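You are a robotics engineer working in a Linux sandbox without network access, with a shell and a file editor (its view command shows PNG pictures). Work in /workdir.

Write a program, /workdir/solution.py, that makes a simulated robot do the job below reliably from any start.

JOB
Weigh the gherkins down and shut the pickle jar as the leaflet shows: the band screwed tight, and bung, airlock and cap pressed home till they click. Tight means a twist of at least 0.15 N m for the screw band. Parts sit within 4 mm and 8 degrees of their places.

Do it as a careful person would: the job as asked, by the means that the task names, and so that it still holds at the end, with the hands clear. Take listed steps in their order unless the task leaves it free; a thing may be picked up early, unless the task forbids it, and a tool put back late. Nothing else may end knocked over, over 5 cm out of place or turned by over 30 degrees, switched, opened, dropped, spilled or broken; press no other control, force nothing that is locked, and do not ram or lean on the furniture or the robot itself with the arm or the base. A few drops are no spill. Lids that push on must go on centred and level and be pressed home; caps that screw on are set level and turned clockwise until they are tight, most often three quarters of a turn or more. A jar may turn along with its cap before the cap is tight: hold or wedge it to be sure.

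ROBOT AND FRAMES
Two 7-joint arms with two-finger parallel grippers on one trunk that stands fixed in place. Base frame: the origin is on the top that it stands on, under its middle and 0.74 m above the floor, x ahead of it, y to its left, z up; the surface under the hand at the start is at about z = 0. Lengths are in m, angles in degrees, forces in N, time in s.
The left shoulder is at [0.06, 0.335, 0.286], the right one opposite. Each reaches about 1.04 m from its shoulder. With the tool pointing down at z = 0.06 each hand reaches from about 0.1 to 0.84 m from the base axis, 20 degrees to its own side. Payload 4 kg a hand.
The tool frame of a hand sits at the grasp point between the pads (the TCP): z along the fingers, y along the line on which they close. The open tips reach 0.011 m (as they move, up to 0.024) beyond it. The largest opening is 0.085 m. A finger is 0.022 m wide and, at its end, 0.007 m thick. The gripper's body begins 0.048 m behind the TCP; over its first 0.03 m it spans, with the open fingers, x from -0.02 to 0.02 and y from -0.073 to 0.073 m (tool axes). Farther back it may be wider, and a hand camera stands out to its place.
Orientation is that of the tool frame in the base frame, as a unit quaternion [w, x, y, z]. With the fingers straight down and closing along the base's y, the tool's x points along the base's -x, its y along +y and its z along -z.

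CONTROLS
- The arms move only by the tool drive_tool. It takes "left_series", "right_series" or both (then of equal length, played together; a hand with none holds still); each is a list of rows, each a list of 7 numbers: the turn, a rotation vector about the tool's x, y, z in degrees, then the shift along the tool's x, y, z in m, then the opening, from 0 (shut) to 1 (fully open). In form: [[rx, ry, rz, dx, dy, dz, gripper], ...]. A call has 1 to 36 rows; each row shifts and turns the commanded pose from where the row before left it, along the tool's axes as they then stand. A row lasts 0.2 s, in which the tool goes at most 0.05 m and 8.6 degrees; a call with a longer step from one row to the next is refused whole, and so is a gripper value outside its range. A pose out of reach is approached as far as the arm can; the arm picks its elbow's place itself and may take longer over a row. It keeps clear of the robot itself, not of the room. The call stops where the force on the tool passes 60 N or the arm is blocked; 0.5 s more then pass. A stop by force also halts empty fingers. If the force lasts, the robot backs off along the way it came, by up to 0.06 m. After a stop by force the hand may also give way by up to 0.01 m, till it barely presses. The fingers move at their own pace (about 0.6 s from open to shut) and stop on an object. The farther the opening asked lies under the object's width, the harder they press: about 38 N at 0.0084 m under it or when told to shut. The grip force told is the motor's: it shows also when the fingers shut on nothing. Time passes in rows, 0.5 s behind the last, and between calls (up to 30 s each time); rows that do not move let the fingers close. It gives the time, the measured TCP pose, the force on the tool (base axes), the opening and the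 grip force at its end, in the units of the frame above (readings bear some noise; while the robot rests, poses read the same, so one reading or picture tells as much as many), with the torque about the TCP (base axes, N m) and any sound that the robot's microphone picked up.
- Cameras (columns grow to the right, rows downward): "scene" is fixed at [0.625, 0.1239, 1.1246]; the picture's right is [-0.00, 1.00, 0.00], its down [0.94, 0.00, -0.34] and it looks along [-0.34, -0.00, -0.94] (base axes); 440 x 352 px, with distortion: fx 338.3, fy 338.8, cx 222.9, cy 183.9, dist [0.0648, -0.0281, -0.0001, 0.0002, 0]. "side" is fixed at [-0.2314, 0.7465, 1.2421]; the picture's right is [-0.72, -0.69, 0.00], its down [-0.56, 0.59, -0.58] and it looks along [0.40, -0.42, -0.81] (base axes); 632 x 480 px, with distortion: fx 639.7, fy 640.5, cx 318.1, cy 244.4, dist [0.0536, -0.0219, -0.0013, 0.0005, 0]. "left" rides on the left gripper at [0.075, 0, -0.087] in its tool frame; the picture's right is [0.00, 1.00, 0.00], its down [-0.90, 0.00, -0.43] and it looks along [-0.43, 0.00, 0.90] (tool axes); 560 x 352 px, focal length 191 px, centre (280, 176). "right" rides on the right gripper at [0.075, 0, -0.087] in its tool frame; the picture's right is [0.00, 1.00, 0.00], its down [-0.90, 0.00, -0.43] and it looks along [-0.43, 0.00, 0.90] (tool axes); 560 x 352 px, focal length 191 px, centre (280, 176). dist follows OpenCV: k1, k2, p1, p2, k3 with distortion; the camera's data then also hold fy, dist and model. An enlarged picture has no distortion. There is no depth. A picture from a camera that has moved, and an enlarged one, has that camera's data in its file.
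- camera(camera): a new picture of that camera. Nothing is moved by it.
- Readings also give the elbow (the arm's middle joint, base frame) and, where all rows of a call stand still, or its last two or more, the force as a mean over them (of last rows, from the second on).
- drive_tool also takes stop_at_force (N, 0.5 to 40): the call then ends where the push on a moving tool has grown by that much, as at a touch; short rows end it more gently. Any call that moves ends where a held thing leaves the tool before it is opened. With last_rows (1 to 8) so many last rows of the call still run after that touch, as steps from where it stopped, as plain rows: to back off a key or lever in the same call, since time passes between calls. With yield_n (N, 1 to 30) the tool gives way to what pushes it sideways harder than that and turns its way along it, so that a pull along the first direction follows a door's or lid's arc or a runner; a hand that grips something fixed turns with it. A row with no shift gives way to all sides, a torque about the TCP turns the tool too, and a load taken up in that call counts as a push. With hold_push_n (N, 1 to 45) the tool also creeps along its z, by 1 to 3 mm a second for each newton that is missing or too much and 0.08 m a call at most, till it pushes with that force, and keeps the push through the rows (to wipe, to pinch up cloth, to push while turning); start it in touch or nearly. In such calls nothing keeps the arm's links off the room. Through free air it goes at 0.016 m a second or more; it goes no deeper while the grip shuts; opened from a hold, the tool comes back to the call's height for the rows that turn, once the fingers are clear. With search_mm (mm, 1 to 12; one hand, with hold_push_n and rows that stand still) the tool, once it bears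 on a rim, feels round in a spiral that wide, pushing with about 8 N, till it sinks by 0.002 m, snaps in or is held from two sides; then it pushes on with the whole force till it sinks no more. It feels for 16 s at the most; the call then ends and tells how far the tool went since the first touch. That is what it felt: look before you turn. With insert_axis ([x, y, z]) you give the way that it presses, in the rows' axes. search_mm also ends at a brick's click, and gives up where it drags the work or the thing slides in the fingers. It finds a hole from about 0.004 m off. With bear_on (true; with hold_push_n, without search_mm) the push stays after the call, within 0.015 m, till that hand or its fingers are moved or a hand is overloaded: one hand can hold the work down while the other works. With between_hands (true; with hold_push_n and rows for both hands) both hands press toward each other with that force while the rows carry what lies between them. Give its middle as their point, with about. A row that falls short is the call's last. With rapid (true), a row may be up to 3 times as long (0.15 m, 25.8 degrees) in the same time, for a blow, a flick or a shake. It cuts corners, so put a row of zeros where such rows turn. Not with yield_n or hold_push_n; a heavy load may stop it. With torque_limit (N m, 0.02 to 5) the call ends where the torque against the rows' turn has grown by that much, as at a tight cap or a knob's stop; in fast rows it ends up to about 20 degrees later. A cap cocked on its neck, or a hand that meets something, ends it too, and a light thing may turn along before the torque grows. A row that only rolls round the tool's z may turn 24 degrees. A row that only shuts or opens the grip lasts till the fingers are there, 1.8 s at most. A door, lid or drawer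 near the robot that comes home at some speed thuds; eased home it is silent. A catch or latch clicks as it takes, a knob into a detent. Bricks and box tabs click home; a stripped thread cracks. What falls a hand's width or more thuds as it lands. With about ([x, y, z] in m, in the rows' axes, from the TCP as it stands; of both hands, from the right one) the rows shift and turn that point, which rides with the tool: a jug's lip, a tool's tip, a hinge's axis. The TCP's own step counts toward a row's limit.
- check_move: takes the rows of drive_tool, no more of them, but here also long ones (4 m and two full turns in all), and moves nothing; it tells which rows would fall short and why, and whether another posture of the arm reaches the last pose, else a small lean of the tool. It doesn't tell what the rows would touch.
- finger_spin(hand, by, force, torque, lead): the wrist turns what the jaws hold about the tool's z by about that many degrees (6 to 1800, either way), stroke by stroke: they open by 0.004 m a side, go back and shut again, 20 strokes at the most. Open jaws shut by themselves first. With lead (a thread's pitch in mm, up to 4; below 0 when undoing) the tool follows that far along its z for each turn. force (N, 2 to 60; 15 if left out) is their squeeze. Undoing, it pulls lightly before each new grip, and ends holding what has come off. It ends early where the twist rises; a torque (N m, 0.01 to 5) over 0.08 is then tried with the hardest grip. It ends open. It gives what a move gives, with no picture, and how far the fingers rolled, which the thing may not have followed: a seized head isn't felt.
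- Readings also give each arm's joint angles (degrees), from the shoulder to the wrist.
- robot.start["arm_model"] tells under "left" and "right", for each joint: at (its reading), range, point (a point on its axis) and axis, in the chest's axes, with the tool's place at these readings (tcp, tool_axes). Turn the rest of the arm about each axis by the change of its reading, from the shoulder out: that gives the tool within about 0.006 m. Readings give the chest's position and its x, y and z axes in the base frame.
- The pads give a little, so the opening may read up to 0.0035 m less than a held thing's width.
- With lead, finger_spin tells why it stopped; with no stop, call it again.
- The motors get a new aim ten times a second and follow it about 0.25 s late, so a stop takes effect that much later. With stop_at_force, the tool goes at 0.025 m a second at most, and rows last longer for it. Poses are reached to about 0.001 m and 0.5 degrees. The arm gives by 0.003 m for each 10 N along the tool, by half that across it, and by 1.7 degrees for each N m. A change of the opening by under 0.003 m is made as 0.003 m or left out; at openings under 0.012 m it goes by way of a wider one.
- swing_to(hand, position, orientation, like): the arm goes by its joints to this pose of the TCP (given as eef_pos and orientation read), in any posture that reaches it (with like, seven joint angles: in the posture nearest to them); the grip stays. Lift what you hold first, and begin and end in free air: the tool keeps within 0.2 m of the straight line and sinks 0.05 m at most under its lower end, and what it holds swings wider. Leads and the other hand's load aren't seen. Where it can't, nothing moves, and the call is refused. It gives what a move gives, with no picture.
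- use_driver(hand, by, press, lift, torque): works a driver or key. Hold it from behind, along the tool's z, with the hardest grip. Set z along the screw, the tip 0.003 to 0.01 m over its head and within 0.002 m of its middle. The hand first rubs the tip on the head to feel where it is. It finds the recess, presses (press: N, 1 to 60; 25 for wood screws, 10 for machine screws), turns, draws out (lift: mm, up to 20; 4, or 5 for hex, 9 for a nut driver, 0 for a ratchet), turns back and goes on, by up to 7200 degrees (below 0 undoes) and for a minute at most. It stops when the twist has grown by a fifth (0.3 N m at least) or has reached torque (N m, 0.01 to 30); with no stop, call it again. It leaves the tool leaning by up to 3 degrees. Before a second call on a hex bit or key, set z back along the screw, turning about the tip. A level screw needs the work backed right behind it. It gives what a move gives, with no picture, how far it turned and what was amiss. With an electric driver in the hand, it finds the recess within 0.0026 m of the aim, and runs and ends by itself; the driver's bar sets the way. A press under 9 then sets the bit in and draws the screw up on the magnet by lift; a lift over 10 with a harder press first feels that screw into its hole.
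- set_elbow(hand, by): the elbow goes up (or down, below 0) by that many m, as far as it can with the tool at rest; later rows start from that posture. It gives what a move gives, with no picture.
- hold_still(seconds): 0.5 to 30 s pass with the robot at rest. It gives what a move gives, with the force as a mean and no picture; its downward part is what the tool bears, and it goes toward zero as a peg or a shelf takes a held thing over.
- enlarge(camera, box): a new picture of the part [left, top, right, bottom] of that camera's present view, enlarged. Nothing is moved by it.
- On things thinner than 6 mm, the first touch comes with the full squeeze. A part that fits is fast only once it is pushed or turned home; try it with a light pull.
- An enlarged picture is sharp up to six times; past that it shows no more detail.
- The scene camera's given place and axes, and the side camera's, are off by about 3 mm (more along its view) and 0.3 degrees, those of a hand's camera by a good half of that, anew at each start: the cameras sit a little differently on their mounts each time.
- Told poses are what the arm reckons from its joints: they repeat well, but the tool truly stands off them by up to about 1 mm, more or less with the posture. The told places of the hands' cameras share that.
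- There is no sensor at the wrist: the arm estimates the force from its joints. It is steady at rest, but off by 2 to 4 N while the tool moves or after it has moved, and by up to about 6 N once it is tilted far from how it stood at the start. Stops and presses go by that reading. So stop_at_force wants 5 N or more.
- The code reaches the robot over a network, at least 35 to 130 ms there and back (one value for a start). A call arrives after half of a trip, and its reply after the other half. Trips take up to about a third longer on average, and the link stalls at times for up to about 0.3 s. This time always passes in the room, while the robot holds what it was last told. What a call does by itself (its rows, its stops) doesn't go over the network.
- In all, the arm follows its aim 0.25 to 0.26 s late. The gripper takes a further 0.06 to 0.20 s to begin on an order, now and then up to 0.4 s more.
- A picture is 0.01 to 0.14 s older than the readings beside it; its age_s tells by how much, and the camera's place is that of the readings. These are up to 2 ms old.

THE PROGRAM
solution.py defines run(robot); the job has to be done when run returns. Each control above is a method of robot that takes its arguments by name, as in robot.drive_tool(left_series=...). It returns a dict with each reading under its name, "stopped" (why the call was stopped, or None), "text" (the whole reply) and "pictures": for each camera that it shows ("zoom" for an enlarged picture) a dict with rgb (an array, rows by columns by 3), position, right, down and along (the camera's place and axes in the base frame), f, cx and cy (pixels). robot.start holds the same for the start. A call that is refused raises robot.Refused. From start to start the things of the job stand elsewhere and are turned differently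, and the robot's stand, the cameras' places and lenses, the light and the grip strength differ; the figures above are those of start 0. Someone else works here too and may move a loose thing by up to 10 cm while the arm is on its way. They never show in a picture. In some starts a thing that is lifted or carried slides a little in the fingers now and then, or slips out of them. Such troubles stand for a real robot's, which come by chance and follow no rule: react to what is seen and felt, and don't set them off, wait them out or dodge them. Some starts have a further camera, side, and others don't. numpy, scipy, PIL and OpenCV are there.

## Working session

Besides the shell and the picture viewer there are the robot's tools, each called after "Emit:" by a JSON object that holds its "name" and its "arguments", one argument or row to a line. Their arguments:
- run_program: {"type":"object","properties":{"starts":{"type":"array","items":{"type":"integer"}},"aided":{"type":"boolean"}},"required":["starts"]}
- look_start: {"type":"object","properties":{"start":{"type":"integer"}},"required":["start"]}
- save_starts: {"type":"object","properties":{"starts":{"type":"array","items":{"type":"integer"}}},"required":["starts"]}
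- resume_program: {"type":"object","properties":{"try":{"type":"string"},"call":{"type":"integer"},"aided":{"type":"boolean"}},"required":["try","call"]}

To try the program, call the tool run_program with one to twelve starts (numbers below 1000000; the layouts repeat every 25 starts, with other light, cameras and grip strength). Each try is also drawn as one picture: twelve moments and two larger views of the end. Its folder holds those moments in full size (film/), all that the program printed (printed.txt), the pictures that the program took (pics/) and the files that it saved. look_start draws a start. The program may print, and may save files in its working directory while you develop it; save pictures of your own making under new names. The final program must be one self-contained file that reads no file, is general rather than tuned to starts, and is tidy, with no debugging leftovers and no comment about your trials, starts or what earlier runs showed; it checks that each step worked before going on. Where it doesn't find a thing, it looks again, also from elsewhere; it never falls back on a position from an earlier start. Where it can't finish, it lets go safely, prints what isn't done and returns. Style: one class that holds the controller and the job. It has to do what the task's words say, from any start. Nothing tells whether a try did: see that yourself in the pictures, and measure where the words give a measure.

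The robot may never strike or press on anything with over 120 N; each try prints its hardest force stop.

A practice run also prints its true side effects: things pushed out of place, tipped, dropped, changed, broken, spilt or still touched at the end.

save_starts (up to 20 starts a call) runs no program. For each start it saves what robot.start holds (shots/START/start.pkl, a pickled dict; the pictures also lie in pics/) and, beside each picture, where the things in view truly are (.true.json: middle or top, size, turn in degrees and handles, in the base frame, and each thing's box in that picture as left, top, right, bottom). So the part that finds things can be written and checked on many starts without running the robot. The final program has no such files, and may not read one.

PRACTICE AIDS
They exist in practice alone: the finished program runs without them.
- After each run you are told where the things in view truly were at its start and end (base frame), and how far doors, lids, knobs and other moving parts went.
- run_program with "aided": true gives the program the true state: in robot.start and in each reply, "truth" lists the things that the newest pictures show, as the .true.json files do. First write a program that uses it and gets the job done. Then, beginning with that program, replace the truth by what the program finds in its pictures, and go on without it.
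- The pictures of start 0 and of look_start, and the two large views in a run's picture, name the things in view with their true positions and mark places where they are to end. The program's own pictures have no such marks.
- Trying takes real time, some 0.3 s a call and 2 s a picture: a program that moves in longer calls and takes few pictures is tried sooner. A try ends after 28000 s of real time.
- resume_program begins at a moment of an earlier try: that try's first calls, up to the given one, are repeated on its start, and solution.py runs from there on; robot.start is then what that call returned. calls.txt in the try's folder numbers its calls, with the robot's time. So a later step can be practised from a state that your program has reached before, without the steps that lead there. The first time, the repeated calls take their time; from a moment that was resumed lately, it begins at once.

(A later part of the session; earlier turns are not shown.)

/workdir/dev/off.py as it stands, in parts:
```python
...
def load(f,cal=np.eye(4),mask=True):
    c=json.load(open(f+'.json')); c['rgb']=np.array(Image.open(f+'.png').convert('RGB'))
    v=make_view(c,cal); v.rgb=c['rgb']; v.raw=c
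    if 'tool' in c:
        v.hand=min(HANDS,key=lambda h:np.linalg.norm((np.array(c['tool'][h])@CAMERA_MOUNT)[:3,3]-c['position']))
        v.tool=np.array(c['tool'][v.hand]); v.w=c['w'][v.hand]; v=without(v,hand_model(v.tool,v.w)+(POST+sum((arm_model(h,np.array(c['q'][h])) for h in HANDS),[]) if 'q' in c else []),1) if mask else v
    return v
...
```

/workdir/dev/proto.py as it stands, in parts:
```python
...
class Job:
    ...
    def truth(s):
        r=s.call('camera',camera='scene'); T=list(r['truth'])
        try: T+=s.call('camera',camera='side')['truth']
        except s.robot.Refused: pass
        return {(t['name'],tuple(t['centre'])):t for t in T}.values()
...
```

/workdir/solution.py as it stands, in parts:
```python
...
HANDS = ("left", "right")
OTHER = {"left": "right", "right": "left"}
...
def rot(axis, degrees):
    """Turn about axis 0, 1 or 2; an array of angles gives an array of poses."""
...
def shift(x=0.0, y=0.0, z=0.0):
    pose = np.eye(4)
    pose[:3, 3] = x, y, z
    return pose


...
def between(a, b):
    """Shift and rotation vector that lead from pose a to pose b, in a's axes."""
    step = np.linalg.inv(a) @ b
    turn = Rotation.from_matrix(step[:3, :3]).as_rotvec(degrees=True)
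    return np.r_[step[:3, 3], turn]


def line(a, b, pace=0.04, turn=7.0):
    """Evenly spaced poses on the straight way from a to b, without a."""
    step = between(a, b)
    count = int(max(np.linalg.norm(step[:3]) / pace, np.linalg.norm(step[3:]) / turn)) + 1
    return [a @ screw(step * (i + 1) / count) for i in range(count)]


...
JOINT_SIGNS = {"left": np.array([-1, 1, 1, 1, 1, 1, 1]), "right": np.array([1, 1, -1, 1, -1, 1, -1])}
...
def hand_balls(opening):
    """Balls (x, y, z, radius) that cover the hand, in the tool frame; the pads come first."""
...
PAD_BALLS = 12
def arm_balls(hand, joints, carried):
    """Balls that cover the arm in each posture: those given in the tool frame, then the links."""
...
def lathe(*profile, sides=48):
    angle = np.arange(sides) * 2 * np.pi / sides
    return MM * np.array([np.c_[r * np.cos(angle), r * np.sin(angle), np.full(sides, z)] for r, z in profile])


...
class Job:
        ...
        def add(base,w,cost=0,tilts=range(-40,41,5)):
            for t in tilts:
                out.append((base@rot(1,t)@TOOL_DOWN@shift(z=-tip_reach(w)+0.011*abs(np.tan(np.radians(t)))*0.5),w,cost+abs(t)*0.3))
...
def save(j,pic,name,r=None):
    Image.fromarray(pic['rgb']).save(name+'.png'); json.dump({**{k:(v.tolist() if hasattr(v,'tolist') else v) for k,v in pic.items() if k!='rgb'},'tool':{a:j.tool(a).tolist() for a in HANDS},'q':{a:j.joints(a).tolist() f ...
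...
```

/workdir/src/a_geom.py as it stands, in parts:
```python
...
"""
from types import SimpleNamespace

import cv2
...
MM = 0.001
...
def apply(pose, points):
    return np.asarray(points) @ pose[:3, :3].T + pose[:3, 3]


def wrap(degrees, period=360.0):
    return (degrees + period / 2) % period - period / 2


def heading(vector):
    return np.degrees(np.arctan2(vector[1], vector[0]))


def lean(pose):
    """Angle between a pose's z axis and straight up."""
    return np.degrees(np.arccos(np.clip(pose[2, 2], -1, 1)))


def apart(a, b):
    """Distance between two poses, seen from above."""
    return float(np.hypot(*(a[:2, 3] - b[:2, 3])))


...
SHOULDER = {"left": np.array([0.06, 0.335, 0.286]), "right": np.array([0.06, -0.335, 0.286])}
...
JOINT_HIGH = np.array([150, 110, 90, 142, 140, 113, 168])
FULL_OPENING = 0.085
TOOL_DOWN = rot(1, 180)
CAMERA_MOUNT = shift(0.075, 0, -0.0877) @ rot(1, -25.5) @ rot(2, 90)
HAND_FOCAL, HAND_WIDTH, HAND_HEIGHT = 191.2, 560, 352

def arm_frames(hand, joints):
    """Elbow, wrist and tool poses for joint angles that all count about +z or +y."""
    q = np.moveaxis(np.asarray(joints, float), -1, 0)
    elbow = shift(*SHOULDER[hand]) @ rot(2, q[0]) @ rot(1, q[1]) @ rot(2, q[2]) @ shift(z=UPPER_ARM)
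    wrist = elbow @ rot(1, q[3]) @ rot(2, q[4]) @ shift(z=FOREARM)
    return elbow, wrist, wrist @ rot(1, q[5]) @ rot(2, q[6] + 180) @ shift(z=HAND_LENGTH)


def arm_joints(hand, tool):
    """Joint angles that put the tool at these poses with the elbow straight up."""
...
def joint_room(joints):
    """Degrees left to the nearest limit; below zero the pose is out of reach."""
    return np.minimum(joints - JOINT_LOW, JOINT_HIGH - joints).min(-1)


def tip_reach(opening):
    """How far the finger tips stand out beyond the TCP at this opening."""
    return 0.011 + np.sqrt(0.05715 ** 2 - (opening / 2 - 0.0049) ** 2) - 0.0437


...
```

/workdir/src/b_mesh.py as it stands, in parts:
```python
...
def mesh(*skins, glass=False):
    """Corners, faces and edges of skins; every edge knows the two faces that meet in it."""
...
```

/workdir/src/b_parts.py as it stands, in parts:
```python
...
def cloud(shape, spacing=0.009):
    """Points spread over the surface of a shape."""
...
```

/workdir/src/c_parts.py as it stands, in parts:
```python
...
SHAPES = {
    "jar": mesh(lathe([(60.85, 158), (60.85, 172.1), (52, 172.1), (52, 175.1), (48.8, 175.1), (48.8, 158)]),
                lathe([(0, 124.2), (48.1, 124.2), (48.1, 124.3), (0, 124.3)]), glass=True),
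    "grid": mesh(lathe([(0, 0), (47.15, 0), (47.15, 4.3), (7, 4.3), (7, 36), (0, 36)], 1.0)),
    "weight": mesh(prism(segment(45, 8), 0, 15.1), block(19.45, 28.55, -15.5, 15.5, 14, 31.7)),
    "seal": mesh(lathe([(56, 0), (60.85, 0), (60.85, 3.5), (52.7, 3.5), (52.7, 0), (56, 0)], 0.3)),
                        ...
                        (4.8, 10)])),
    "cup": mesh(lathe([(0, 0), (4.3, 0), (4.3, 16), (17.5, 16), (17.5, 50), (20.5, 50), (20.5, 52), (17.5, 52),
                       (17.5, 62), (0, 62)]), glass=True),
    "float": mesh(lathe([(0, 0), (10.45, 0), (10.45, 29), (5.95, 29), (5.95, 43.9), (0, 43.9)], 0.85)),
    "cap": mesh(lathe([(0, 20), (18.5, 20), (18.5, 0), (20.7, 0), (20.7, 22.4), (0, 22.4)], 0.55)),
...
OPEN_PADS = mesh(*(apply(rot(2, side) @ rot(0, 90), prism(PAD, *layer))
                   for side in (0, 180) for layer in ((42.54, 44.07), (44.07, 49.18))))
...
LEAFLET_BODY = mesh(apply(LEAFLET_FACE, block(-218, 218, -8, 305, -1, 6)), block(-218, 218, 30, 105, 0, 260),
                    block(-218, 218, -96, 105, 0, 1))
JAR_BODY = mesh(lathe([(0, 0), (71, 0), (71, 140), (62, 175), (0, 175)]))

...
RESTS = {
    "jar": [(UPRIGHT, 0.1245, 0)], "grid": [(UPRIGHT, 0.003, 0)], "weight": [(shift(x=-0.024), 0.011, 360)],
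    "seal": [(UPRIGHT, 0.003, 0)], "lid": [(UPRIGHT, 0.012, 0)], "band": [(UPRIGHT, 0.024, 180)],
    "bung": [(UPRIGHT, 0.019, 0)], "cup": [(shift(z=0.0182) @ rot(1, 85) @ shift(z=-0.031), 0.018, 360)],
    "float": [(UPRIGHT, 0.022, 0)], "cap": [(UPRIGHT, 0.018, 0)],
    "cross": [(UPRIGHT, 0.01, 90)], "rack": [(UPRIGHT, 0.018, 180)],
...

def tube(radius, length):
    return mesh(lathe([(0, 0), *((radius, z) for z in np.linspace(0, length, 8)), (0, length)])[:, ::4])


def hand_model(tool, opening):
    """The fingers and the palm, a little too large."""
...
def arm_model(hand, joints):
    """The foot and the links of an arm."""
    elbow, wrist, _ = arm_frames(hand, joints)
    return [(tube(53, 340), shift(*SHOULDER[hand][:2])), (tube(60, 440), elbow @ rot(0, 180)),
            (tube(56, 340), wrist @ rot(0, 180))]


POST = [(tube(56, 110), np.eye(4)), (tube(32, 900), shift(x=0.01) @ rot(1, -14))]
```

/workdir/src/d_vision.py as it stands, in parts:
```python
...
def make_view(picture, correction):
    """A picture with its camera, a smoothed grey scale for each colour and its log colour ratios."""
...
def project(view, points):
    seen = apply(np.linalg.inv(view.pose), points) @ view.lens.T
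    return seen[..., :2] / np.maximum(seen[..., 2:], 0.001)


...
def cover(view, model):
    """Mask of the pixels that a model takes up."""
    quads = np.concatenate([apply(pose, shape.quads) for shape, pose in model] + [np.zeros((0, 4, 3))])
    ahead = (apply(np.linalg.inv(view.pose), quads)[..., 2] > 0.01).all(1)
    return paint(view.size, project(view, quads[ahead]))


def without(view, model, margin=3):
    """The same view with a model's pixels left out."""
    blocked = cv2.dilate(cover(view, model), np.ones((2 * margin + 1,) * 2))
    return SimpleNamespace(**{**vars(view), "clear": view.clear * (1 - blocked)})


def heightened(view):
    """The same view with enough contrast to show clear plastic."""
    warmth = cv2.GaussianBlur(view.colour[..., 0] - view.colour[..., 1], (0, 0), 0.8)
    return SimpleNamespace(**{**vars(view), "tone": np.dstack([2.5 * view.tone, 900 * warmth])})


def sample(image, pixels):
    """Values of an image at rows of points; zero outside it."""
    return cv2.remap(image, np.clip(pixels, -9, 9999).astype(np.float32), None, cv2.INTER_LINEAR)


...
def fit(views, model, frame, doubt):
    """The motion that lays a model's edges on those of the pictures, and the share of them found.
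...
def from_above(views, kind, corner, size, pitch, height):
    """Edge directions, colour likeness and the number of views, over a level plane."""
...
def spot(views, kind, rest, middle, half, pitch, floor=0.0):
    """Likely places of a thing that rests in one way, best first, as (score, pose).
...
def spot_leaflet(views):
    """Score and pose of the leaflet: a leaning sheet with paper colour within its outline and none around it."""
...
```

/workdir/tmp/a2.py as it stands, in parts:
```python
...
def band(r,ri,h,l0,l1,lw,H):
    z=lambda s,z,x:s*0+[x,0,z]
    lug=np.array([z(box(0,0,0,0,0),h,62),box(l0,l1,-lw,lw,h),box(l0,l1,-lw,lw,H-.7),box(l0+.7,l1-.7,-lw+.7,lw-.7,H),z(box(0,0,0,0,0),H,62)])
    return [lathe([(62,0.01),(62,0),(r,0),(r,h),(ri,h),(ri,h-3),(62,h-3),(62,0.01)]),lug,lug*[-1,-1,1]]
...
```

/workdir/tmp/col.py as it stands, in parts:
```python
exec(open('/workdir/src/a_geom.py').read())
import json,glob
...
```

View /workdir/tmp/m.png

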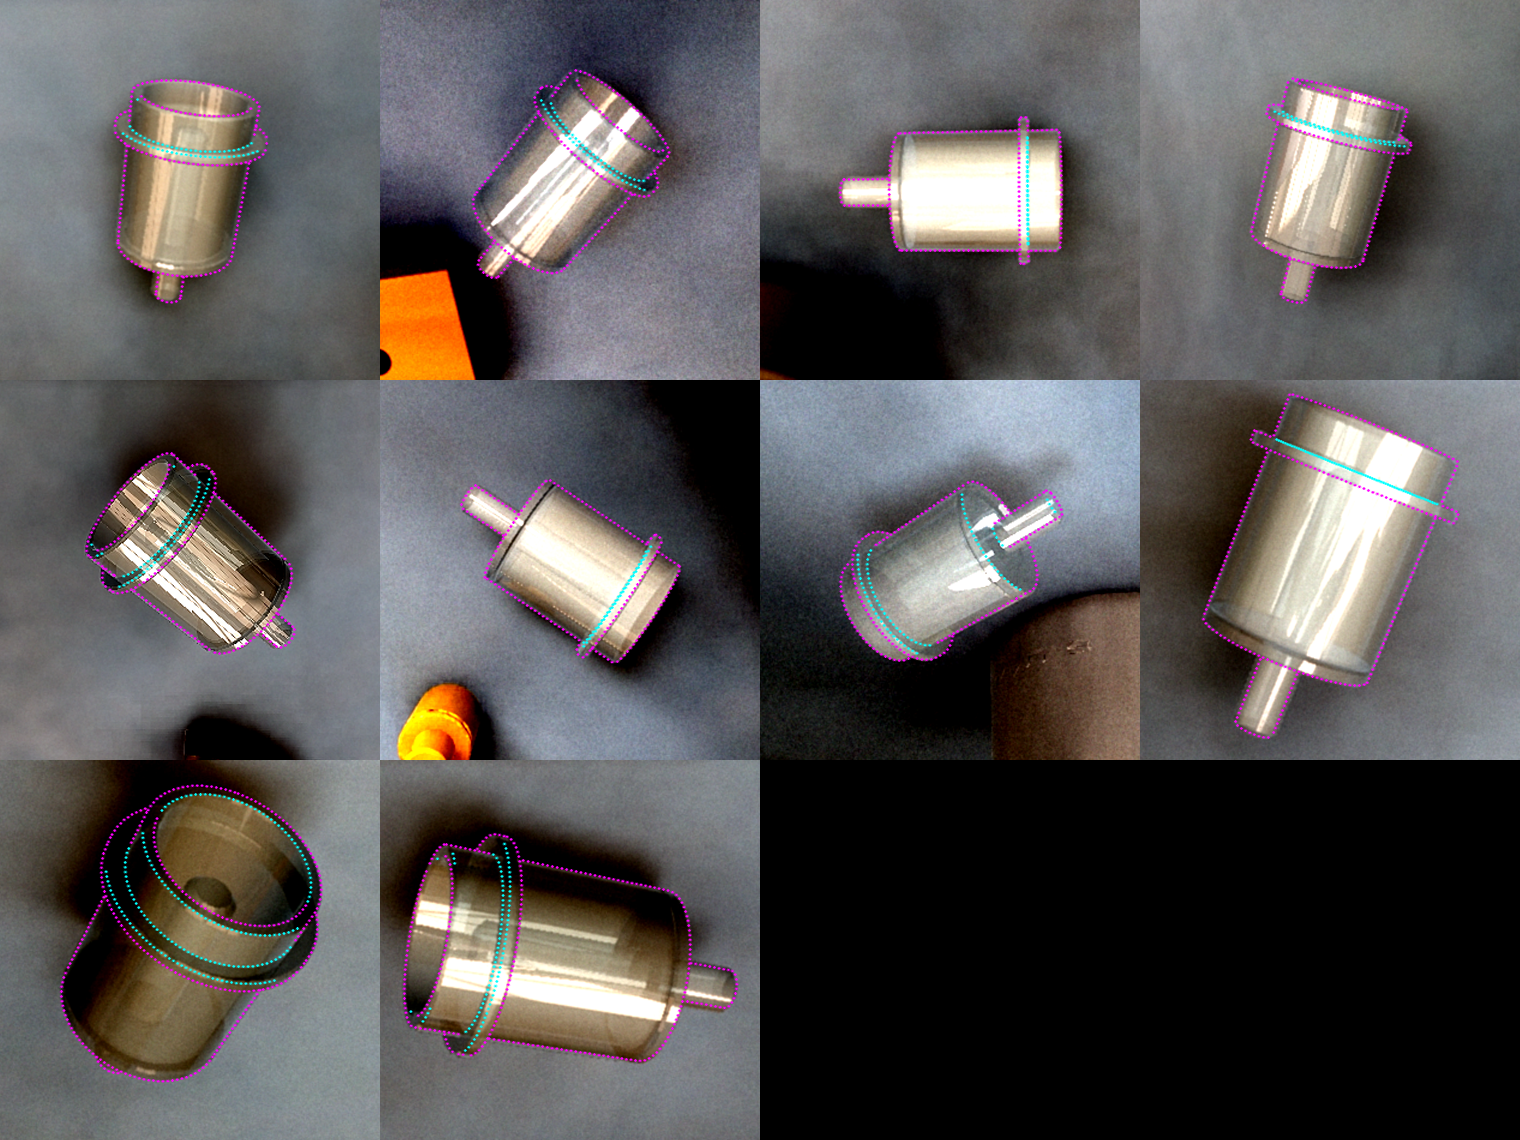

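```bash
cd /workdir; python3 - <<'E'
p='src/c_parts.py'; s=open(p).read()
i,j=s.index('    "cup": mesh'),s.index('    "float": mesh')
s=s[:i]+'''    "cup": mesh(lathe([(0, 0), (3.9, 0), (3.9, 17), (16.8, 17), (16.8, 51), (20.4, 51), (20.4, 53), (16.8, 53),
                       (16.8, 61.6), (14.8, 61.6), (14.8, 20), (0, 20)])),
'''+s[j:]
s=s.replace("shift(z=0.0182) @ rot(1, 85)","shift(z=0.0183) @ rot(1, 84.2)")
open(p,'w').write(s)
E
sed -n '/^def run/,$p' runs/018_start0/solution.py | cut -c1-220; grep -h -A1 -B1 "snap" runs/018_start0/printed.txt runs/018_start0/log.txt 2>/dev/null | cut -c1-260 | head -12;  grep -h "stopped\|touch" runs/018_start0/printed.txt runs/009_start0/printed.txt | cut -c1-330 | head -4; grep -n "float" -A3 runs/018_start0/printed.txt | grep TRUE | head -5
```

```text
def run(robot):
    j=Job(robot); j.set_truth(T0); [j.things.pop(n) for n in('band','bung','cup')]; j.top=0.255;  h='left'; o='right'
    j.jar[:2,3]=[0.338,0.101]
    j.move(o,j.tool(o)@shift(z=-0.07))
    A=j.tool(h); A[:2,3]=0.339,0.102
    j.drive(h,[A],opening=0.026)
    j.move(h,shift(z=-0.05)@A,0.002,stop_at_force=6); j.show('cup','bung'); j.snap(o,0.225,0.055,'cup_s2')
    for f in(10,20,30):
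        B=j.tool(h); j.drive(h,[B]*8,hold_push_n=f); j.show('cup','bung')
    j.move(h,shift(z=0.06)@j.tool(h)); j.snap(o,0.225,0.04,'cup_s3')
    j.jar[:2,3]=[0.338,0.1005]
    ring=lambda z:[j.jar@shift(z=z)@rot(2,a) for a in range(0,360,15)]
    j.park(o); j.park(h)
    for n,z,hover in(('float',0.203,0.06),('cap',0.236,0.03)):
        h,hold=j.pick(n,['left']); T=j.slot(h,ring(z),hold); j.travel(h,shift(z=hover)@T)
        zc=(j.tool(h)@hold)[2,3]+0.015
        j.watch(o,0.24,0.27); j.snap(o,zc-0.01,0.045,n+'_s1'); j.zoom(h,(j.tool(h)@hold)[:3,3],0.04,n+'_h'); j.show(n)
        j.move(h,shift(z=-0.006)@T,0.002,stop_at_force=6); j.snap(o,0.235,0.04,n+'_s2'); j.show(n,'cup')
        j.grip(h,j.now[h+'_opening']+0.008); j.held=None
        j.move(h,shift(z=0.04)@j.tool(h),0.02); j.zoom(h,j.jar[:3,3]+[0,0,0.24],0.04,n+'_e'); j.snap(o,0.235,0.04,n+'_s3');j.show(n)
        if n=='float': j.park(o); j.park(h)
    j.grip(h,0); j.move(h,shift(z=-0.05)@j.tool(h),0.002,stop_at_force=6); j.show('cap')
    for f in(10,20,30):
        B=j.tool(h); j.drive(h,[B]*8,hold_push_n=f); j.show('cap')
    j.move(h,shift(z=0.06)@j.tool(h)); j.snap(o,0.235,0.04,'cap_s4'); j.show('cap','float','cup','bung')
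  TRUE airlock cup [0.339, 0.102, 0.221] -156.0 4 [0.188, 0.253]
   > drive_tool ['heard: snap']
  397s left at [0.3387 0.1002 0.2715] err [-0.1 -0.7 -3.6] 0.4 F [-5.4, -1.6, 19.1] M [0.17, 0.24, 0.15] w 0.0264 3.4 [ -49.   10.   12.  103.   -2.   68. -126.] 
--
  TRUE airlock cap [0.338, 0.1, 0.252] -60.0 3 [0.239, 0.265]
   > drive_tool ['heard: snap']
  484s left at [0.3416 0.0962 0.2871] err [-0.4 -0.2 -0.2] 0.5 F [-0.4, -0.2, 21.0] M [-0.17, -0.2, 0.05] w 0.0 28.3 [-50.  16.  13.  92.  -2.  81.   9.] 
   > drive_tool ["stopped in row 20 (left hand): the force on the tool changed by as much as was asked; the commanded pose now lies on the row's line, as far along as the tool got"]
  392s left at [0.339  0.101  0.2758] err [ 0.  -1.  15.2] 0.1 F [-1.4, 0.2, 1.6] M [0.28, -0.07, 0.06] w 0.0255 0.3 [ -49.    9.   12.  102.   -2.   69. -127.] stopped in row 20 (left hand): the force on the tool changed by as much as was asked; the commanded pose now lies on the row's line, as far along as the tool got
   > drive_tool ["stopped in row 25 (left hand): the force on the tool changed by as much as was asked; the commanded pose now lies on the row's line, as far along as the tool got"]
  438s left at [0.3393 0.0914 0.274 ] err [-0.8 -1.9 22.8] 0.1 F [-1.5, 0.1, 2.5] M [-0.06, -0.3, 0.02] w 0.0121 37.9 [-59.  23.  17.  88.   4.  87.  31.] stopped in row 25 (left hand): the force on the tool changed by as much as was asked; the commanded pose now lies on the row's line, as far along as the tool got
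34:  TRUE airlock float [0.338, 0.1, 0.285] 15.0 0 [0.263, 0.307]
37:  TRUE airlock float [0.337, 0.099, 0.242] 15.0 0 [0.22, 0.264]
38-  TRUE airlock cup [0.338, 0.1, 0.217] -156.0 0 [0.186, 0.248]
41:  TRUE airlock float [0.337, 0.099, 0.235] 15.0 0 [0.213, 0.257]
58-  TRUE airlock cap [0.337, 0.1, 0.278] -60.0 0 [0.266, 0.289]
```

```bash
cd /workdir; mv src/b_parts.py dev/b_parts_old.py; python3 - <<'E'
p='src/a_geom.py'; s=open(p).read()
s=s.replace("from types import SimpleNamespace\n","import heapq\nfrom types import SimpleNamespace\n")
s=s.replace('''FULL_OPENING = 0.085
''','''PARKED = np.array([0.0, -30, 0, 90, 0, 100, 0])
FULL_OPENING = 0.085
''')
s=s.replace("HAND_FOCAL, HAND_WIDTH, HAND_HEIGHT = 191.2, 560, 352","HAND_LENS = np.array([[191.2, 0, 280], [0, 191.2, 176], [0, 0, 1]])\nHAND_PICTURE = (560, 352)")
s=s.replace('''def tip_reach(opening):''','''def strain(hand, tool):
    """How awkward these tool poses are for an arm; endless where they are out of reach."""
    joints = arm_joints(hand, tool)
    room = joint_room(joints)
    across = np.maximum(-np.sign(SHOULDER[hand][1]) * tool[..., 1, 3], 0)
    awkward = 0.4 * np.maximum(20 - room, 0) + 0.03 * np.abs(joints[..., 4]) + 0.01 * np.abs(joints[..., 6])
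    return np.where(room > 0, awkward + 0.05 * np.maximum(60 - joints[..., 3], 0) + 40 * across, np.inf)


def detours(hand, joints):
    """Postures near a given one that take the hand up or back, out of the way of things."""
    tool = arm_frames(hand, joints)[2]
    tools = [shift(z=up) @ tool for up in (0.06, 0.14, 0.24)] + [tool @ shift(z=-back) for back in (0.06, 0.14)]
    folded = [joints + part * (PARKED - joints) * [0, 1, 1, 1, 1, 1, 0] for part in (0.3, 0.6, 1.0)]
    return [posture for posture in [*arm_joints(hand, np.array(tools)), *folded] if joint_room(posture) > -3]


def tip_reach(opening):''')
s=s.replace('''def apart(a, b):''','''def spins(count=24):
    return rot(2, np.arange(count) * 360 / count)


def circle(pose, radius, count=24):
    return (pose @ spins(count) @ [radius, 0, 0, 1])[:, :3]


def apart(a, b):''')
open(p,'w').write(s)
p='src/c_parts.py'; s=open(p).read()
s=s.replace('''JAR_BODY = mesh(lathe([(0, 0), (71, 0), (71, 140), (62, 175), (0, 175)]))''','''JAR_BODY = mesh(lathe([(70, 0), (70, 140), (61, 158), (61, 172), (52, 175), (49, 175), (49, 125), (0, 125)]))
BODIES = {**SHAPES, "jar": JAR_BODY, "leaflet": LEAFLET_BODY}
CLOUDS = {kind: cloud(shape) for kind, shape in BODIES.items()}
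MIDDLES = {kind: (shape.corners.min(0) + shape.corners.max(0)) / 2 for kind, shape in BODIES.items()}
RADII = {kind: np.linalg.norm(shape.corners - MIDDLES[kind], axis=1).max() for kind, shape in BODIES.items()}''')
s=s.replace('''def tube(radius''','''# The leaflet's steps. For each kind of part: what it is centred on, the heights of its foot where it first
# meets the jar, where it can be let go at the latest and where it is home, and the most that the tool may lean.
STEPS = ("grid", "weight 1", "weight 2", "seal", "lid", "band", "bung", "cup", "float", "cap")
SEATS = {kind: SimpleNamespace(on=on, entry=entry * MM, landed=landed * MM, home=home * MM, lean=most)
         for kind, (on, entry, landed, home, most) in {
             "grid": ("jar", 175, 129, 126, 20), "weight": ("grid", 175, 133, 130, 15),
             "seal": ("jar", 175, 176.5, 172, 20), "lid": ("jar", 176, 171, 168, 30),
             "band": ("lid", 181, 168.5, 165, 30), "bung": ("lid", 193, 187, 180, 30),
             "cup": ("bung", 202.5, 194, 186, 85), "float": ("bung", 248, 223, 213, 15),
             "cap": ("bung", 248, 244, 239.5, 30)}.items()}

# Push fits: the height of the face to press on, and the opening that sets the finger tips on it.
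PUSH_FITS = {"bung": (0.022, 0.0), "cup": (0.062, 0.026), "cap": (0.023, 0.0)}
BAND_LEAD, BAND_DOWN = 0.006, 0.161


def kind_of(name):
    return name.split()[0]


def pinch(place, width, tilt):
    """Tool pose that has the lowest corners of the pads at a place, closes along its y and leans by tilt."""
    corner = 0.0066 * np.clip(tilt / 30, -1, 1)
    rise = 0.0043 + (0.0066 - abs(corner)) * abs(np.sin(np.radians(tilt)))
    return place @ shift(z=rise) @ rot(1, tilt) @ TOOL_DOWN @ shift(x=corner, z=0.0043 - tip_reach(width))


def list_grasps(kind):
    """The ways to hold a part: tool poses in its frame, widths, costs, and whether it can be fitted so."""
    places = {
        "grid": [(spin @ shift(z=0.016), 0.014, 0) for spin in spins()],
        "weight": [(shift(0.024, 0, 0.023) @ rot(2, turn), 0.010, 0) for turn in (90, 270)]
        + [(shift(0.024, 0, 0.019) @ spin, 0.032, np.inf) for spin in spins(2)],
        "seal": [(spin @ shift(0.057, 0, 0.0007) @ rot(2, turn), 0.009, 0) for spin in spins() for turn in (90, 270)],
        "lid": [(spin @ shift(z=0.0155), 0.034, 0) for spin in spins()],
        "band": [(spin @ shift(0.062, 0, 0.029) @ rot(2, turn), width, cost) for spin in spins(2)
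                 for turn, width, cost in ((0, 0.012, 0), (180, 0.012, 0), (90, 0.024, 3), (270, 0.024, 3))]
        + [(spin @ shift(0.059, 0, 0.012) @ rot(2, turn), 0.014, np.inf)
           for spin in spins() if abs(spin[1, 0]) > 0.4 for turn in (90, 270)],
        "bung": [(spin @ shift(z=0.0135), 0.028, 0) for spin in spins()],
        "float": [(spin @ shift(z=0.033), 0.012, 0) for spin in spins()],
        "cap": [(spin @ shift(z=0.008), 0.042, 0) for spin in spins()],
    }
    if kind == "cup":
        grasps = []
        for tilt in range(40, 90, 5):
            level = 0.051 - (0.011 + 0.009 * np.cos(np.radians(tilt))) / np.sin(np.radians(tilt))
            tool = shift(z=level) @ rot(1, -tilt) @ TOOL_DOWN @ shift(z=0.009 - tip_reach(0.034))
            grasps += [(tool @ rot(2, turn), 0.034, cost + 0.15 * abs(tilt - 55), True)
                       for turn, cost in ((0, 0), (180, 10))]
    else:
        grasps = [(pinch(place, width, tilt), width, min(cost, 5) + 0.3 * abs(tilt),
                   cost < np.inf and abs(tilt) <= SEATS[kind].lean)
                  for place, width, cost in places[kind] for tilt in range(-55, 56, 5)]
    return SimpleNamespace(**dict(zip(("tool", "width", "cost", "fits"), map(np.array, zip(*grasps)))))


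GRASPS = {kind: list_grasps(kind) for kind in SEATS}


def tube(radius''')
s+='''
# Places of the hand cameras for a look over the table: x, y to the hand's own side, z, and the forward lean.
SURVEYS = ([(0.24, 0.2, 0.46, 0), (0.44, 0.24, 0.5, 25)], [(0.3, 0.38, 0.46, 3), (0.52, 0.06, 0.5, 30)],
           [(0.3, 0.04, 0.5, -5), (0.46, 0.34, 0.52, 15)])
'''
open(p,'w').write(s)
p='src/d_vision.py'; s=open(p).read()
s+='''

def gherkin_heading(view, jar):
    """Direction in which the gherkins lie at the surface of the brine."""
    size, pitch = 160, 0.0005
    along, across, *_ = from_above([view], "jar", jar[:2, 3] - size * pitch / 2, (size, size), pitch, 0.126)
    inside = cv2.circle(np.zeros((size, size), np.uint8), (size // 2, size // 2), size // 2, 1, -1) > 0
    field = along[inside] + 1j * across[inside]
    mean = field.sum()
    for _ in range(5):
        mean = (field * np.exp(-0.5 * (np.angle(field / mean) / 0.5) ** 2)).sum()
    return np.degrees(np.angle(mean)) / 2 + 90
'''
open(p,'w').write(s)
E
python3 - <<'E'
exec(open('/workdir/dev/off.py').read())
print({k:len(v) for k,v in CLOUDS.items()},{k:len(g.tool) for k,g in GRASPS.items()})
print('cup cam',apply(GRASPS['cup'].tool[4]@CAMERA_MOUNT,[0,0,0]))
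for d in sorted(glob.glob('/workdir/runs/020_start*')):
    if not os.path.exists(d+'/near_jar.png'): continue
    P=[P for k,P in map(true_pose,json.load(open(d+'/truth.json'))) if k=='jar'][0]; v=load(d+'/near_jar')
    M,su=fit([v],[(SHAPES['jar'],P)],P,(5,5,2,0,0,0)); M2,su2=fit([heightened(v)],[(SHAPES['jar'],P)],P,(5,5,2,0,0,0))
    print(d[-1],round(su,2),round(su2,2),(M2@P-M@P)[:3,3]*1e3,round(wrap(gherkin_heading(v,M@P)-heading(P[:,0]),180),1))
E
```

```text
{'jar': 2333, 'grid': 362, 'weight': 192, 'seal': 128, 'lid': 616, 'band': 642, 'bung': 60, 'cup': 204, 'float': 58, 'cap': 109, 'cross': 318, 'rack': 446, 'leaflet': 13549} {'grid': 552, 'weight': 92, 'seal': 1104, 'lid': 552, 'band': 1012, 'bung': 552, 'cup': 20, 'float': 552, 'cap': 552}
cup cam [-0.13  0.    0.04]
1 0.69 0.78 [-0.09  0.01  0.1 ] 0.5
2 0.07 0.12 [ 3.2   0.06 -0.07] 81.4
4 0.69 0.75 [-0.   -0.1  -0.22] -14.4
5 0.59 0.62 [-0.1   0.01 -0.1 ] 0.3
6 0.77 0.78 [ 0.07 -0.09 -0.07] 1.2
8 0.75 0.76 [ 0.04 -0.09 -0.21] 2.4
9 0.68 0.74 [ 0.02  0.07 -0.07] -0.7
```

```bash
cd /workdir; sed -i 's/CLOUDS = {kind: cloud(shape) for kind, shape in BODIES.items()}/CLOUDS = {kind: cloud(shape, 0.013 if kind == "leaflet" else 0.007) for kind, shape in BODIES.items()}/' src/c_parts.py
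cat > src/e_job.py <<'E'


# ---------------------------------------------------------------- the job

class PickleJarJob:
    """Finds the parts with the hand cameras and fits them to the jar one by one, checking each."""

    def __init__(self, robot):
        self.robot = robot
        self.readings = dict(robot.start)
        self.opening = dict.fromkeys(HANDS, FULL_OPENING)
        self.camera_error = dict.fromkeys(HANDS, np.eye(4))
        self.clicks = 0
        self.loose = {}      # poses of the things on the table
        self.built = {}      # poses of the jar and of the parts on it
        self.held = None     # hand, name and pose in the tool frame of the part being carried
        self.done = []
        self.gherkins = 0.0

    # ------------------------------------------------------------ moving

    def call(self, control, **arguments):
        reply = getattr(self.robot, control)(**arguments)
        self.readings.update(reply)
        heard = [row for row in reply["text"].splitlines() if row.startswith("heard")]
        self.clicks += sum(row.count("snap") + row.count("click") for row in heard)
        return reply

    def tool(self, hand):
        pose = shift(*self.readings[hand + "_eef_pos"])
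        pose[:3, :3] = Rotation.from_quat(np.roll(self.readings[hand + "_orientation"], -1)).as_matrix()
        return pose

    def joints(self, hand):
        return np.array(self.readings[hand + "_joint angles"]) * JOINT_SIGNS[hand]

    def force(self, hand):
        return np.array(self.readings[hand + "_wrist_force"])

    def drive(self, hand, steps, **options):
        """Runs steps, each a shift and a rotation vector in the tool's axes; tells whether all of them ran."""
        rows = [[*np.roll(step, 3).tolist(), min(self.opening[hand] / FULL_OPENING, 1.0)] for step in steps]
        return not any(self.call("drive_tool", **{hand + "_series": rows[first:first + 36]}, **options)["stopped"]
                       for first in range(0, len(rows), 36))

    def move(self, hand, goal, pace=0.02, **options):
        poses = [self.tool(hand), *line(self.tool(hand), goal, pace)]
        return self.drive(hand, [between(a, b) for a, b in zip(poses, poses[1:])], **options)

    def grip(self, hand, opening):
        self.opening[hand] = float(opening)
        self.drive(hand, [np.zeros(6)])

    def settle(self, hand, goal):
        """Goes to a pose nearby and corrects what the arm has left over."""
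        for _ in range(4):
            free = self.move(hand, goal, 0.004, stop_at_force=10)
            left = between(self.tool(hand), goal)
            if not free or (apart(self.tool(hand), goal) < 0.25 * MM and np.linalg.norm(left[3:]) < 0.4):
                break

    def feel(self, hand, goal, force=6):
        """Goes gently toward a pose until there or until something stays in the way; gives the way left."""
        left = np.inf
        for _ in range(6):
            before = left
            free = self.move(hand, goal, 0.002, stop_at_force=force)
            left = np.linalg.norm(between(self.tool(hand), goal)[:3])
            if free or before - left < 0.5 * MM:
                break
        return left

    def swing(self, hand, joints, splits=2):
        tool = arm_frames(hand, joints)[2]
        turn = np.roll(Rotation.from_matrix(tool[:3, :3]).as_quat(), 1)
        try:
            reply = self.call("swing_to", hand=hand, position=tool[:3, 3].tolist(), orientation=turn.tolist(),
                              like=(joints * JOINT_SIGNS[hand]).tolist())
        except self.robot.Refused:
            if not splits:
                raise
            self.swing(hand, (self.joints(hand) + joints) / 2, splits - 1)
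            self.swing(hand, joints, splits - 1)
            return
        if reply["stopped"]:
            raise RuntimeError(f"the {hand} arm was stopped on its way")

    # ------------------------------------------------------------ keeping clear

    def clearance(self, hand, opening=None, ignore=None, loaded=True, fingers=True):
        """A function that gives, for postures of an arm, the narrowest gap to anything around."""
        carried = hand_balls(self.opening[hand] if opening is None else opening)
        near_table = np.arange(len(carried)) < PAD_BALLS
        if not fingers:
            keep = carried[:, 2] < -0.025
            carried, near_table = carried[keep], near_table[keep]
        if loaded and self.held and self.held.hand == hand:
            load = apply(self.held.pose, CLOUDS[kind_of(self.held.name)][::2])
            carried = np.vstack([carried, np.c_[load, np.full(len(load), 0.002)]])
            near_table = np.r_[near_table, np.ones(len(load), bool)]
        things = {**self.loose, **self.built}
        points = np.vstack([[0, 0, -1]] + [apply(pose, CLOUDS[kind_of(name)])
                                           for name, pose in things.items() if name != ignore])
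        tree = cKDTree(points)
        other, other_radii = arm_balls(OTHER[hand], self.joints(OTHER[hand]), hand_balls(FULL_OPENING)[PAD_BALLS - 1:])
        walls = []
        if "leaflet" in things:
            facing = heading(things["leaflet"][:, 1])
            normals = rot(2, [facing, 90 * round(facing / 90)])[:, :3, 0]
            walls += [(normal, normal @ things["leaflet"][:3, 3] + 0.125) for normal in normals]
            walls += [(normal, max(least, (points @ normal).max() + 0.04))
                      for normal, least in zip(np.array([[1, 0, 0], [0, 1, 0], [0, -1, 0]]), (1.0, 0.6, 0.6))]

        def gaps(joints):
            centres, radii = arm_balls(hand, joints, carried)
            x, y, z = np.moveaxis(centres, -1, 0)

            def column(axis, radius, top):
                beside, above = np.hypot(x - axis[0], y - axis[1]) - radius, z - top
                return np.hypot(np.maximum(beside, 0), np.maximum(above, 0))

            on_hand = np.arange(len(radii)) < len(carried)
            gap = np.min([
                z + 0.012 * np.r_[near_table, np.zeros(len(radii) - len(carried))],
                tree.query(centres, distance_upper_bound=0.12)[0] - 0.001,
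                column((0, 0), 0.056, 0.11), column((np.minimum(0.025 - 0.25 * z, 0), 0), 0.035, 2.0),
                column(SHOULDER[OTHER[hand]], 0.07, 0.36), np.where(on_hand, column(SHOULDER[hand], 0.05, 0.34), 1),
                (np.linalg.norm(centres[:, :, None] - other[0], axis=3) - other_radii).min(2) - 0.03,
                *(limit - centres @ normal for normal, limit in walls)], 0)
            return (gap - radii).min(1)

        return gaps

    def route(self, hand, goal):
        """Postures that lead to a goal posture with room to spare; a list of one with a straight way if that is free."""
        gaps = self.clearance(hand)
        nodes = [self.joints(hand), goal, *detours(hand, self.joints(hand)), *detours(hand, goal)]
        ends = arm_frames(hand, nodes[:2])[2][:, :3, 3]
        end_gaps = gaps(np.array(nodes[:2]))

        def passable(joints):
            distance = np.linalg.norm(arm_frames(hand, joints)[2][:, None, :3, 3] - ends, axis=2)
            return (gaps(joints) >= np.minimum((end_gaps - 0.002 + 0.12 * distance).min(1), 0.03)).all()

        def span(a, b):
            return np.abs((nodes[a] - nodes[b]) * [1, 1, 1, 1, 0.5, 0.5, 0.2]).max()

        queue, reached = [(0.0, 0.0, [0])], set()
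        while queue:
            _, length, way = heapq.heappop(queue)
            if way[-1] in reached:
                continue
            if len(way) > 1:
                leg = np.linspace(nodes[way[-2]], nodes[way[-1]], int(span(*way[-2:]) / 1.2) + 3)
                if not passable(leg):
                    continue
            if way[-1] == 1:
                return [nodes[node] for node in way[1:]]
            reached.add(way[-1])
            for node in set(range(len(nodes))) - reached:
                longer = length + span(way[-1], node) + 15
                heapq.heappush(queue, (longer + span(node, 1) + 15 * (node != 1), longer, way + [node]))
        return None

    def reach(self, hand, joints):
        """Takes an arm to a posture by a free route; tells whether there was one."""
        way = self.route(hand, joints)
        for posture in way or []:
            self.swing(hand, posture)
        return way is not None

    def park(self, hand):
        if np.abs(self.joints(hand) - PARKED)[:6].max() > 3:
            wrist = np.clip(self.joints(hand)[6], -90, 90)
            if not self.reach(hand, np.r_[PARKED[:6], wrist]):
                raise RuntimeError(f"the {hand} arm has no free way back")

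    def travel(self, hand, goal):
        """Parks the other arm and takes the tool to a pose; tells whether there was a free route."""
        self.park(OTHER[hand])
        return self.reach(hand, arm_joints(hand, goal))

    def easiest(self, hand, tools, costs=0.0, gap=0.004, **options):
        """Indices of the sequences of tool poses that an arm can follow clear of things, and their costs, best first."""
        costs = costs + strain(hand, tools).max(1) + 0.01 * np.abs(
            arm_joints(hand, tools[:, 0]) - self.joints(hand)).max(1)
        joints = arm_joints(hand, tools)
        costs[np.abs(np.diff(joints, axis=1)).max((1, 2), initial=0) > 60] = np.inf
        able = np.flatnonzero(costs < np.inf)
        if len(able):
            gaps = self.clearance(hand, **options)(joints[able].reshape(-1, 7)).reshape(len(able), -1).min(1)
            costs[able] += 400 * np.maximum(gap + 0.012 - gaps, 0)
            able = able[gaps > gap]
        able = able[np.argsort(costs[able])]
        return able, costs[able]

    # ------------------------------------------------------------ looking

    def own_model(self, hand):
        """What may hide things from a hand's camera: the robot itself."""
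        model = POST + hand_model(self.tool(hand), self.readings[hand + "_opening"])
        return model + [link for side in HANDS for link in arm_model(side, self.joints(side))]

    def load_model(self, hand):
        if not self.held or self.held.hand != hand:
            return []
        return [(SHAPES[kind_of(self.held.name)], self.tool(hand) @ self.held.pose)]

    def enlarge(self, hand, box):
        picture = self.call("enlarge", camera=hand, box=[int(round(edge)) for edge in box])["pictures"]["zoom"]
        return make_view(picture, self.camera_error[hand])

    def hand_camera(self, hand):
        return SimpleNamespace(pose=self.tool(hand) @ CAMERA_MOUNT, lens=HAND_LENS, size=HAND_PICTURE)

    def zoom(self, hand, points, margin):
        """A still, enlarged view of some points and a margin around them, without the robot."""
        self.call("hold_still", seconds=0.5)
        pixels = project(self.hand_camera(hand), points[:, None] + margin * np.r_[np.eye(3), -np.eye(3)])
        whole = np.array(HAND_PICTURE)
        low, high = np.clip(pixels.min((0, 1)), 0, whole), np.clip(pixels.max((0, 1)), 0, whole)
        half = whole * np.clip(((high - low) / whole).max(), 0.17, 1) / 2
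        middle = np.clip((low + high) / 2, half, whole - half)
        return without(self.enlarge(hand, [*(middle - half), *(middle + half)]), self.own_model(hand), 1)

    def wide_views(self, hand):
        self.call("hold_still", seconds=0.5)
        return [without(self.enlarge(hand, box), self.own_model(hand), 1)
                for box in ([0, 8, 300, 197], [260, 8, 560, 197])]

    def calibrate(self, hand):
        """Finds how a camera sits on its mount from the open pads; tells whether they were seen well."""
        self.camera_error[hand] = np.eye(4)
        view = self.enlarge(hand, [172, 172, 388, 308])
        motion, support = fit([view], [(OPEN_PADS, self.tool(hand))], view.pose, (2, 2, 2, 0.08, 0.08, 0.08))
        if support > 0.6:
            self.camera_error[hand] = np.linalg.inv(motion @ view.pose) @ view.pose
        return support > 0.6

    def survey_views(self, stations, calibrating=False):
        views = []
        for hand in HANDS:
            uncalibrated = calibrating
            for x, y, z, forward in stations:
                camera = shift(x, y * np.sign(SHOULDER[hand][1]), z) @ rot(1, -forward) @ rot(2, 180) @ TOOL_DOWN
                if self.travel(hand, camera @ shift(*-CAMERA_MOUNT[:3, 3])):
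                    if uncalibrated:
                        self.call("hold_still", seconds=0.5)
                        uncalibrated = not self.calibrate(hand)
                    views += self.wide_views(hand)
        return views

    def look_at(self, hand, target, radius, tools, distances, slant_cost=0.15):
        """Takes a camera, turned as in one of these tool poses, to where it sees a level circle best."""
        camera = self.hand_camera(hand)
        hiding = hand_model(self.tool(hand), self.readings[hand + "_opening"]) + self.load_model(hand)
        clear = cv2.erode(1 - cover(camera, hiding), np.ones((9, 9)), borderValue=0)
        aims = np.array([(u, v, 1) for u in range(130, 431, 30) for v in range(40, 221, 20)])
        aims = aims @ np.linalg.inv(HAND_LENS).T
        aims = (np.multiply.outer(distances, aims / np.linalg.norm(aims, axis=1, keepdims=True))).reshape(-1, 3)
        poses, costs = [], []
        for tool in tools:
            axes = (tool @ CAMERA_MOUNT)[:3, :3]
            seen = (aims[:, None] + (circle(target, radius) - target[:3, 3]) @ axes) @ HAND_LENS.T
            share = sample(clear, seen[..., :2] / np.maximum(seen[..., 2:], 0.01)).mean(1)
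            rays = aims @ axes.T
            lengths = np.linalg.norm(rays, axis=1)
            cost = 40 * (1 - share) + slant_cost * np.degrees(np.arccos(-rays[:, 2] / lengths)) + 60 * lengths
            for best in np.argsort(cost)[:max(300 // len(tools), 6)]:
                pose = tool.copy()
                pose[:3, 3] = target[:3, 3] - rays[best] - tool[:3, :3] @ CAMERA_MOUNT[:3, 3]
                poses.append(pose)
                costs.append(cost[best])
        self.park(OTHER[hand])
        order, _ = self.easiest(hand, np.array(poses)[:, None], np.array(costs), gap=0.015)
        return any(self.travel(hand, poses[index]) for index in order[:5])

    def known_model(self, *but):
        return [(BODIES[kind_of(name)], pose) for name, pose in {**self.loose, **self.built}.items() if name not in but]

    def candidates(self, views, name, middle=(0.5, 0.0), half=(0.56, 0.64), pitch=0.002):
        """Places on the table where these views may show a thing, best first, as (score, pose)."""
        kind = kind_of(name)
        lying_on = {"seal": "cross"}.get(kind)
        views = [without(view, self.known_model(name, lying_on)) for view in views]
        found = [place for rest in RESTS[kind] for place in spot(views, kind, rest, middle, half, pitch)]
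        before_wall = np.linalg.inv(self.loose["leaflet"])[1]
        return sorted((place for place in found if before_wall @ place[1][:, 3] < 0.09), key=lambda place: -place[0])

    def survey(self):
        """Looks over the table, from more places if need be, until everything is found."""
        views = []
        for stations in SURVEYS:
            views += self.survey_views(stations, calibrating=not views)
            self.loose, self.built = {}, {}
            score, leaflet = spot_leaflet(views)
            missing = ["leaflet"]
            if score > 0.35:
                self.loose["leaflet"] = leaflet
                missing = []
                for name in SEARCH_ORDER:
                    found = self.candidates(views, name)
                    if found and found[0][0] > LEAST_SCORE[kind_of(name)]:
                        (self.built if name == "jar" else self.loose)[name] = found[0][1]
                    else:
                        missing.append(name)
            if not missing:
                return
        if {"leaflet", "jar"} & set(missing):
            raise RuntimeError(f"the {missing[0]} was not found")

    def search(self, name, wrong):
        """Looks for a lost part near its last place, then all over the table, leaving out places known to be wrong."""
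        last = self.loose.pop(name, None)
        views = []
        for stations in (None, *SURVEYS):
            if stations:
                views += self.survey_views(stations)
            elif last is not None:
                views += self.views_around(last)
            for score, pose in self.candidates(views, name):
                if score > LEAST_SCORE[kind_of(name)] and all(apart(pose, place) > 0.015 for place in wrong):
                    self.loose[name] = pose
                    return
        raise RuntimeError(f"the {name} was not found")

    def views_around(self, pose):
        """Wide views of a place, from the hand that is nearest."""
        tools = [spin @ rot(1, tilt) @ TOOL_DOWN for spin in spins(12) for tilt in (0, -20, -40)]
        for hand in sorted(HANDS, key=lambda side: np.linalg.norm(SHOULDER[side] - pose[:3, 3])):
            self.park(OTHER[hand])
            self.grip(hand, FULL_OPENING)
            if self.look_at(hand, shift(*pose[:3, 3]), 0.13, tools, (0.34, 0.42)):
                return self.wide_views(hand)
        return []

    def refine(self, view, kind, pose, doubt):
        """A thing's pose fitted to a view, and the share of its edges that were found."""
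        view = heightened(view) if kind in ("jar", "cup") else view
        motion, support = fit([view], [(SHAPES[kind], pose)], shift(*apply(pose, MIDDLES[kind])), doubt)
        return motion @ pose, support

    def measure(self, hand, name):
        """Takes a close look at a loose part and corrects its pose; tells whether it is there."""
        kind, pose = kind_of(name), self.loose[name]
        middle = apply(pose, MIDDLES[kind])
        view = self.zoom(hand, apply(pose, SHAPES[kind].corners), 0.022)
        rests = (4, 4, 4, 5, 5, 0) if kind == "seal" else (4, 4, 0.5, 0.3, 0.3, 7 * (kind in ("weight", "band", "cup")))
        fits = [self.refine(view, kind, pose, rests)]
        if fits[0][1] < 0.75:
            guesses = [guess for _, guess in self.candidates([view], name, middle, (0.1, 0.1), 0.001)[:2]]
            guesses += [shift(*middle) @ rot(2, 180) @ shift(*-middle) @ pose] * (kind == "cup")
            fits += [self.refine(view, kind, guess, rests) for guess in guesses]
        pose, support = max(fits, key=lambda result: result[1])
        if support > LEAST_SUPPORT:
            self.loose[name] = pose
        return support > LEAST_SUPPORT

    def measure_hold(self):
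        """Checks that the part is still in the hand, and corrects for how it has slid."""
        hand, kind = self.held.hand, kind_of(self.held.name)
        view = self.zoom(hand, apply(self.tool(hand) @ self.held.pose, SHAPES[kind].corners), 0.01)
        view = heightened(view) if kind == "cup" else view
        tool = self.tool(hand)
        if self.readings[hand + "_opening"] < self.held.width - 0.006:
            return False
        fits = [fit([view], self.load_model(hand), tool @ shift(z=0.015), doubt)
                for doubt in ((1, 0.5, 0.4, 0.5, 0.6, 1), (5, 1.5, 5, 3, 8, 3))]
        motion, support = fits[int(fits[1][1] > fits[0][1] + 0.04)]
        if support > 0.3:
            self.held.pose = np.linalg.inv(tool) @ motion @ tool @ self.held.pose
        return support > 0.3

    def landmarks(self):
        """The parts by which the jar's place is best seen now, and the circle that takes them in."""
        if "lid" in self.built:
            names = [name for name in ("band", "lid", "bung") if name in self.built]
        else:
            names = list(self.built)
        return names, shift(*self.built["jar"][:2, 3], 0.18 if "lid" in names else 0.172)

    def sight(self, view, doubt):
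        """Corrects the place of the jar, with all that is on it; tells whether it was seen."""
        names, top = self.landmarks()
        model = [(SHAPES[kind_of(name)], self.built[name]) for name in names]
        motion, support = fit([heightened(view) if "jar" in names else view], model, top, doubt)
        if support > 0.45:
            motion[2, 3] = 0
            self.built = {name: motion @ pose for name, pose in self.built.items()}
        return support > 0.45

    def sight_jar(self, hand, tool):
        """Looks at the jar past the hand, turned as it will be there, and follows the jar if it has been moved."""
        for distances in ((0.17, 0.2, 0.24, 0.28), (0.3, 0.34), (0.22, 0.26), (0.36, 0.42)):
            names, top = self.landmarks()
            if not self.look_at(hand, top, 0.06, [tool], distances):
                continue
            view = without(self.zoom(hand, circle(top, 0.066), 0.012), self.load_model(hand))
            if self.sight(view, (3, 3, 0.5, 0, 0, 3 * ("band" in names))):
                if len(self.built) == 1:
                    self.gherkins = gherkin_heading(view, self.built["jar"])
                return
            kind = next(name for name in ("band", "lid", "seal", "grid", "jar") if name in self.built)
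            views = [without(view, self.load_model(hand)) for view in self.wide_views(hand)]
            score, pose = spot(views, kind, RESTS[kind][0], top[:2, 3], (0.2, 0.2), 0.002, self.built[kind][2, 3])[0]
            if score > LEAST_SCORE[kind]:
                turn = heading(pose[:, 0]) - heading(self.built[kind][:, 0]) if kind == "band" else 0
                motion = shift(*pose[:2, 3]) @ rot(2, wrap(turn, 180)) @ shift(*-self.built[kind][:2, 3])
                self.built = {name: motion @ pose for name, pose in self.built.items()}
        raise RuntimeError("the jar could not be made out")

    # ------------------------------------------------------------ taking and setting down

    def seats(self, name):
        """The poses in which a part is home on the jar."""
        seat = SEATS[kind_of(name)]
        centre = shift(*self.built[seat.on][:2, 3], seat.home)
        if kind_of(name) != "weight":
            return centre @ spins()
        sides = centre @ rot(2, self.gherkins) @ spins(2) @ shift(x=0.001)
        taken = [pose for other, pose in self.built.items() if kind_of(other) == "weight"]
        return np.array([side for side in sides if all(side[:, 0] @ pose[:, 0] < 0 for pose in taken)])

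    def seat_choices(self, hand, name, hold, width):
        """The seats that a hand can set a part in, with their costs, best first."""
        seat = SEATS[kind_of(name)]
        tools = self.seats(name) @ np.linalg.inv(hold)
        tools = np.stack([shift(z=up) @ tools for up in (0, seat.entry - seat.home + 0.03)], 1)
        costs = np.maximum(12 - joint_room(arm_joints(hand, tools)).min(1), 0) * 2
        return self.easiest(hand, tools, costs, opening=width + 0.01, loaded=False, fingers=False)

    def grasp_choices(self, name, pose):
        """The ways to take a part that lies in this pose, as (cost, hand, grasp), best first."""
        grasps = GRASPS[kind_of(name)]
        tools = pose @ grasps.tool
        tools = np.stack([tools, tools @ shift(z=-0.025), tools @ shift(z=-STAND_OFF), shift(z=0.03) @ tools], 1)
        choices = []
        for hand in HANDS:
            for width in np.unique(grasps.width):
                costs = np.where(grasps.width == width, grasps.cost, np.inf)
                able, costs = self.easiest(hand, tools, costs, gap=0.001, opening=width + 0.014, ignore=name,
                                           fingers=pose[2, 3] < 0.1)
                choices += [(cost, hand, grasp) for grasp, cost in zip(able, costs)]
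        return sorted(choices)

    def plan(self, name, choices):
        """Of these ways to take a part, the best that also lets it be fitted, as (cost, hand, grasp)."""
        grasps = GRASPS[kind_of(name)]
        plans = []
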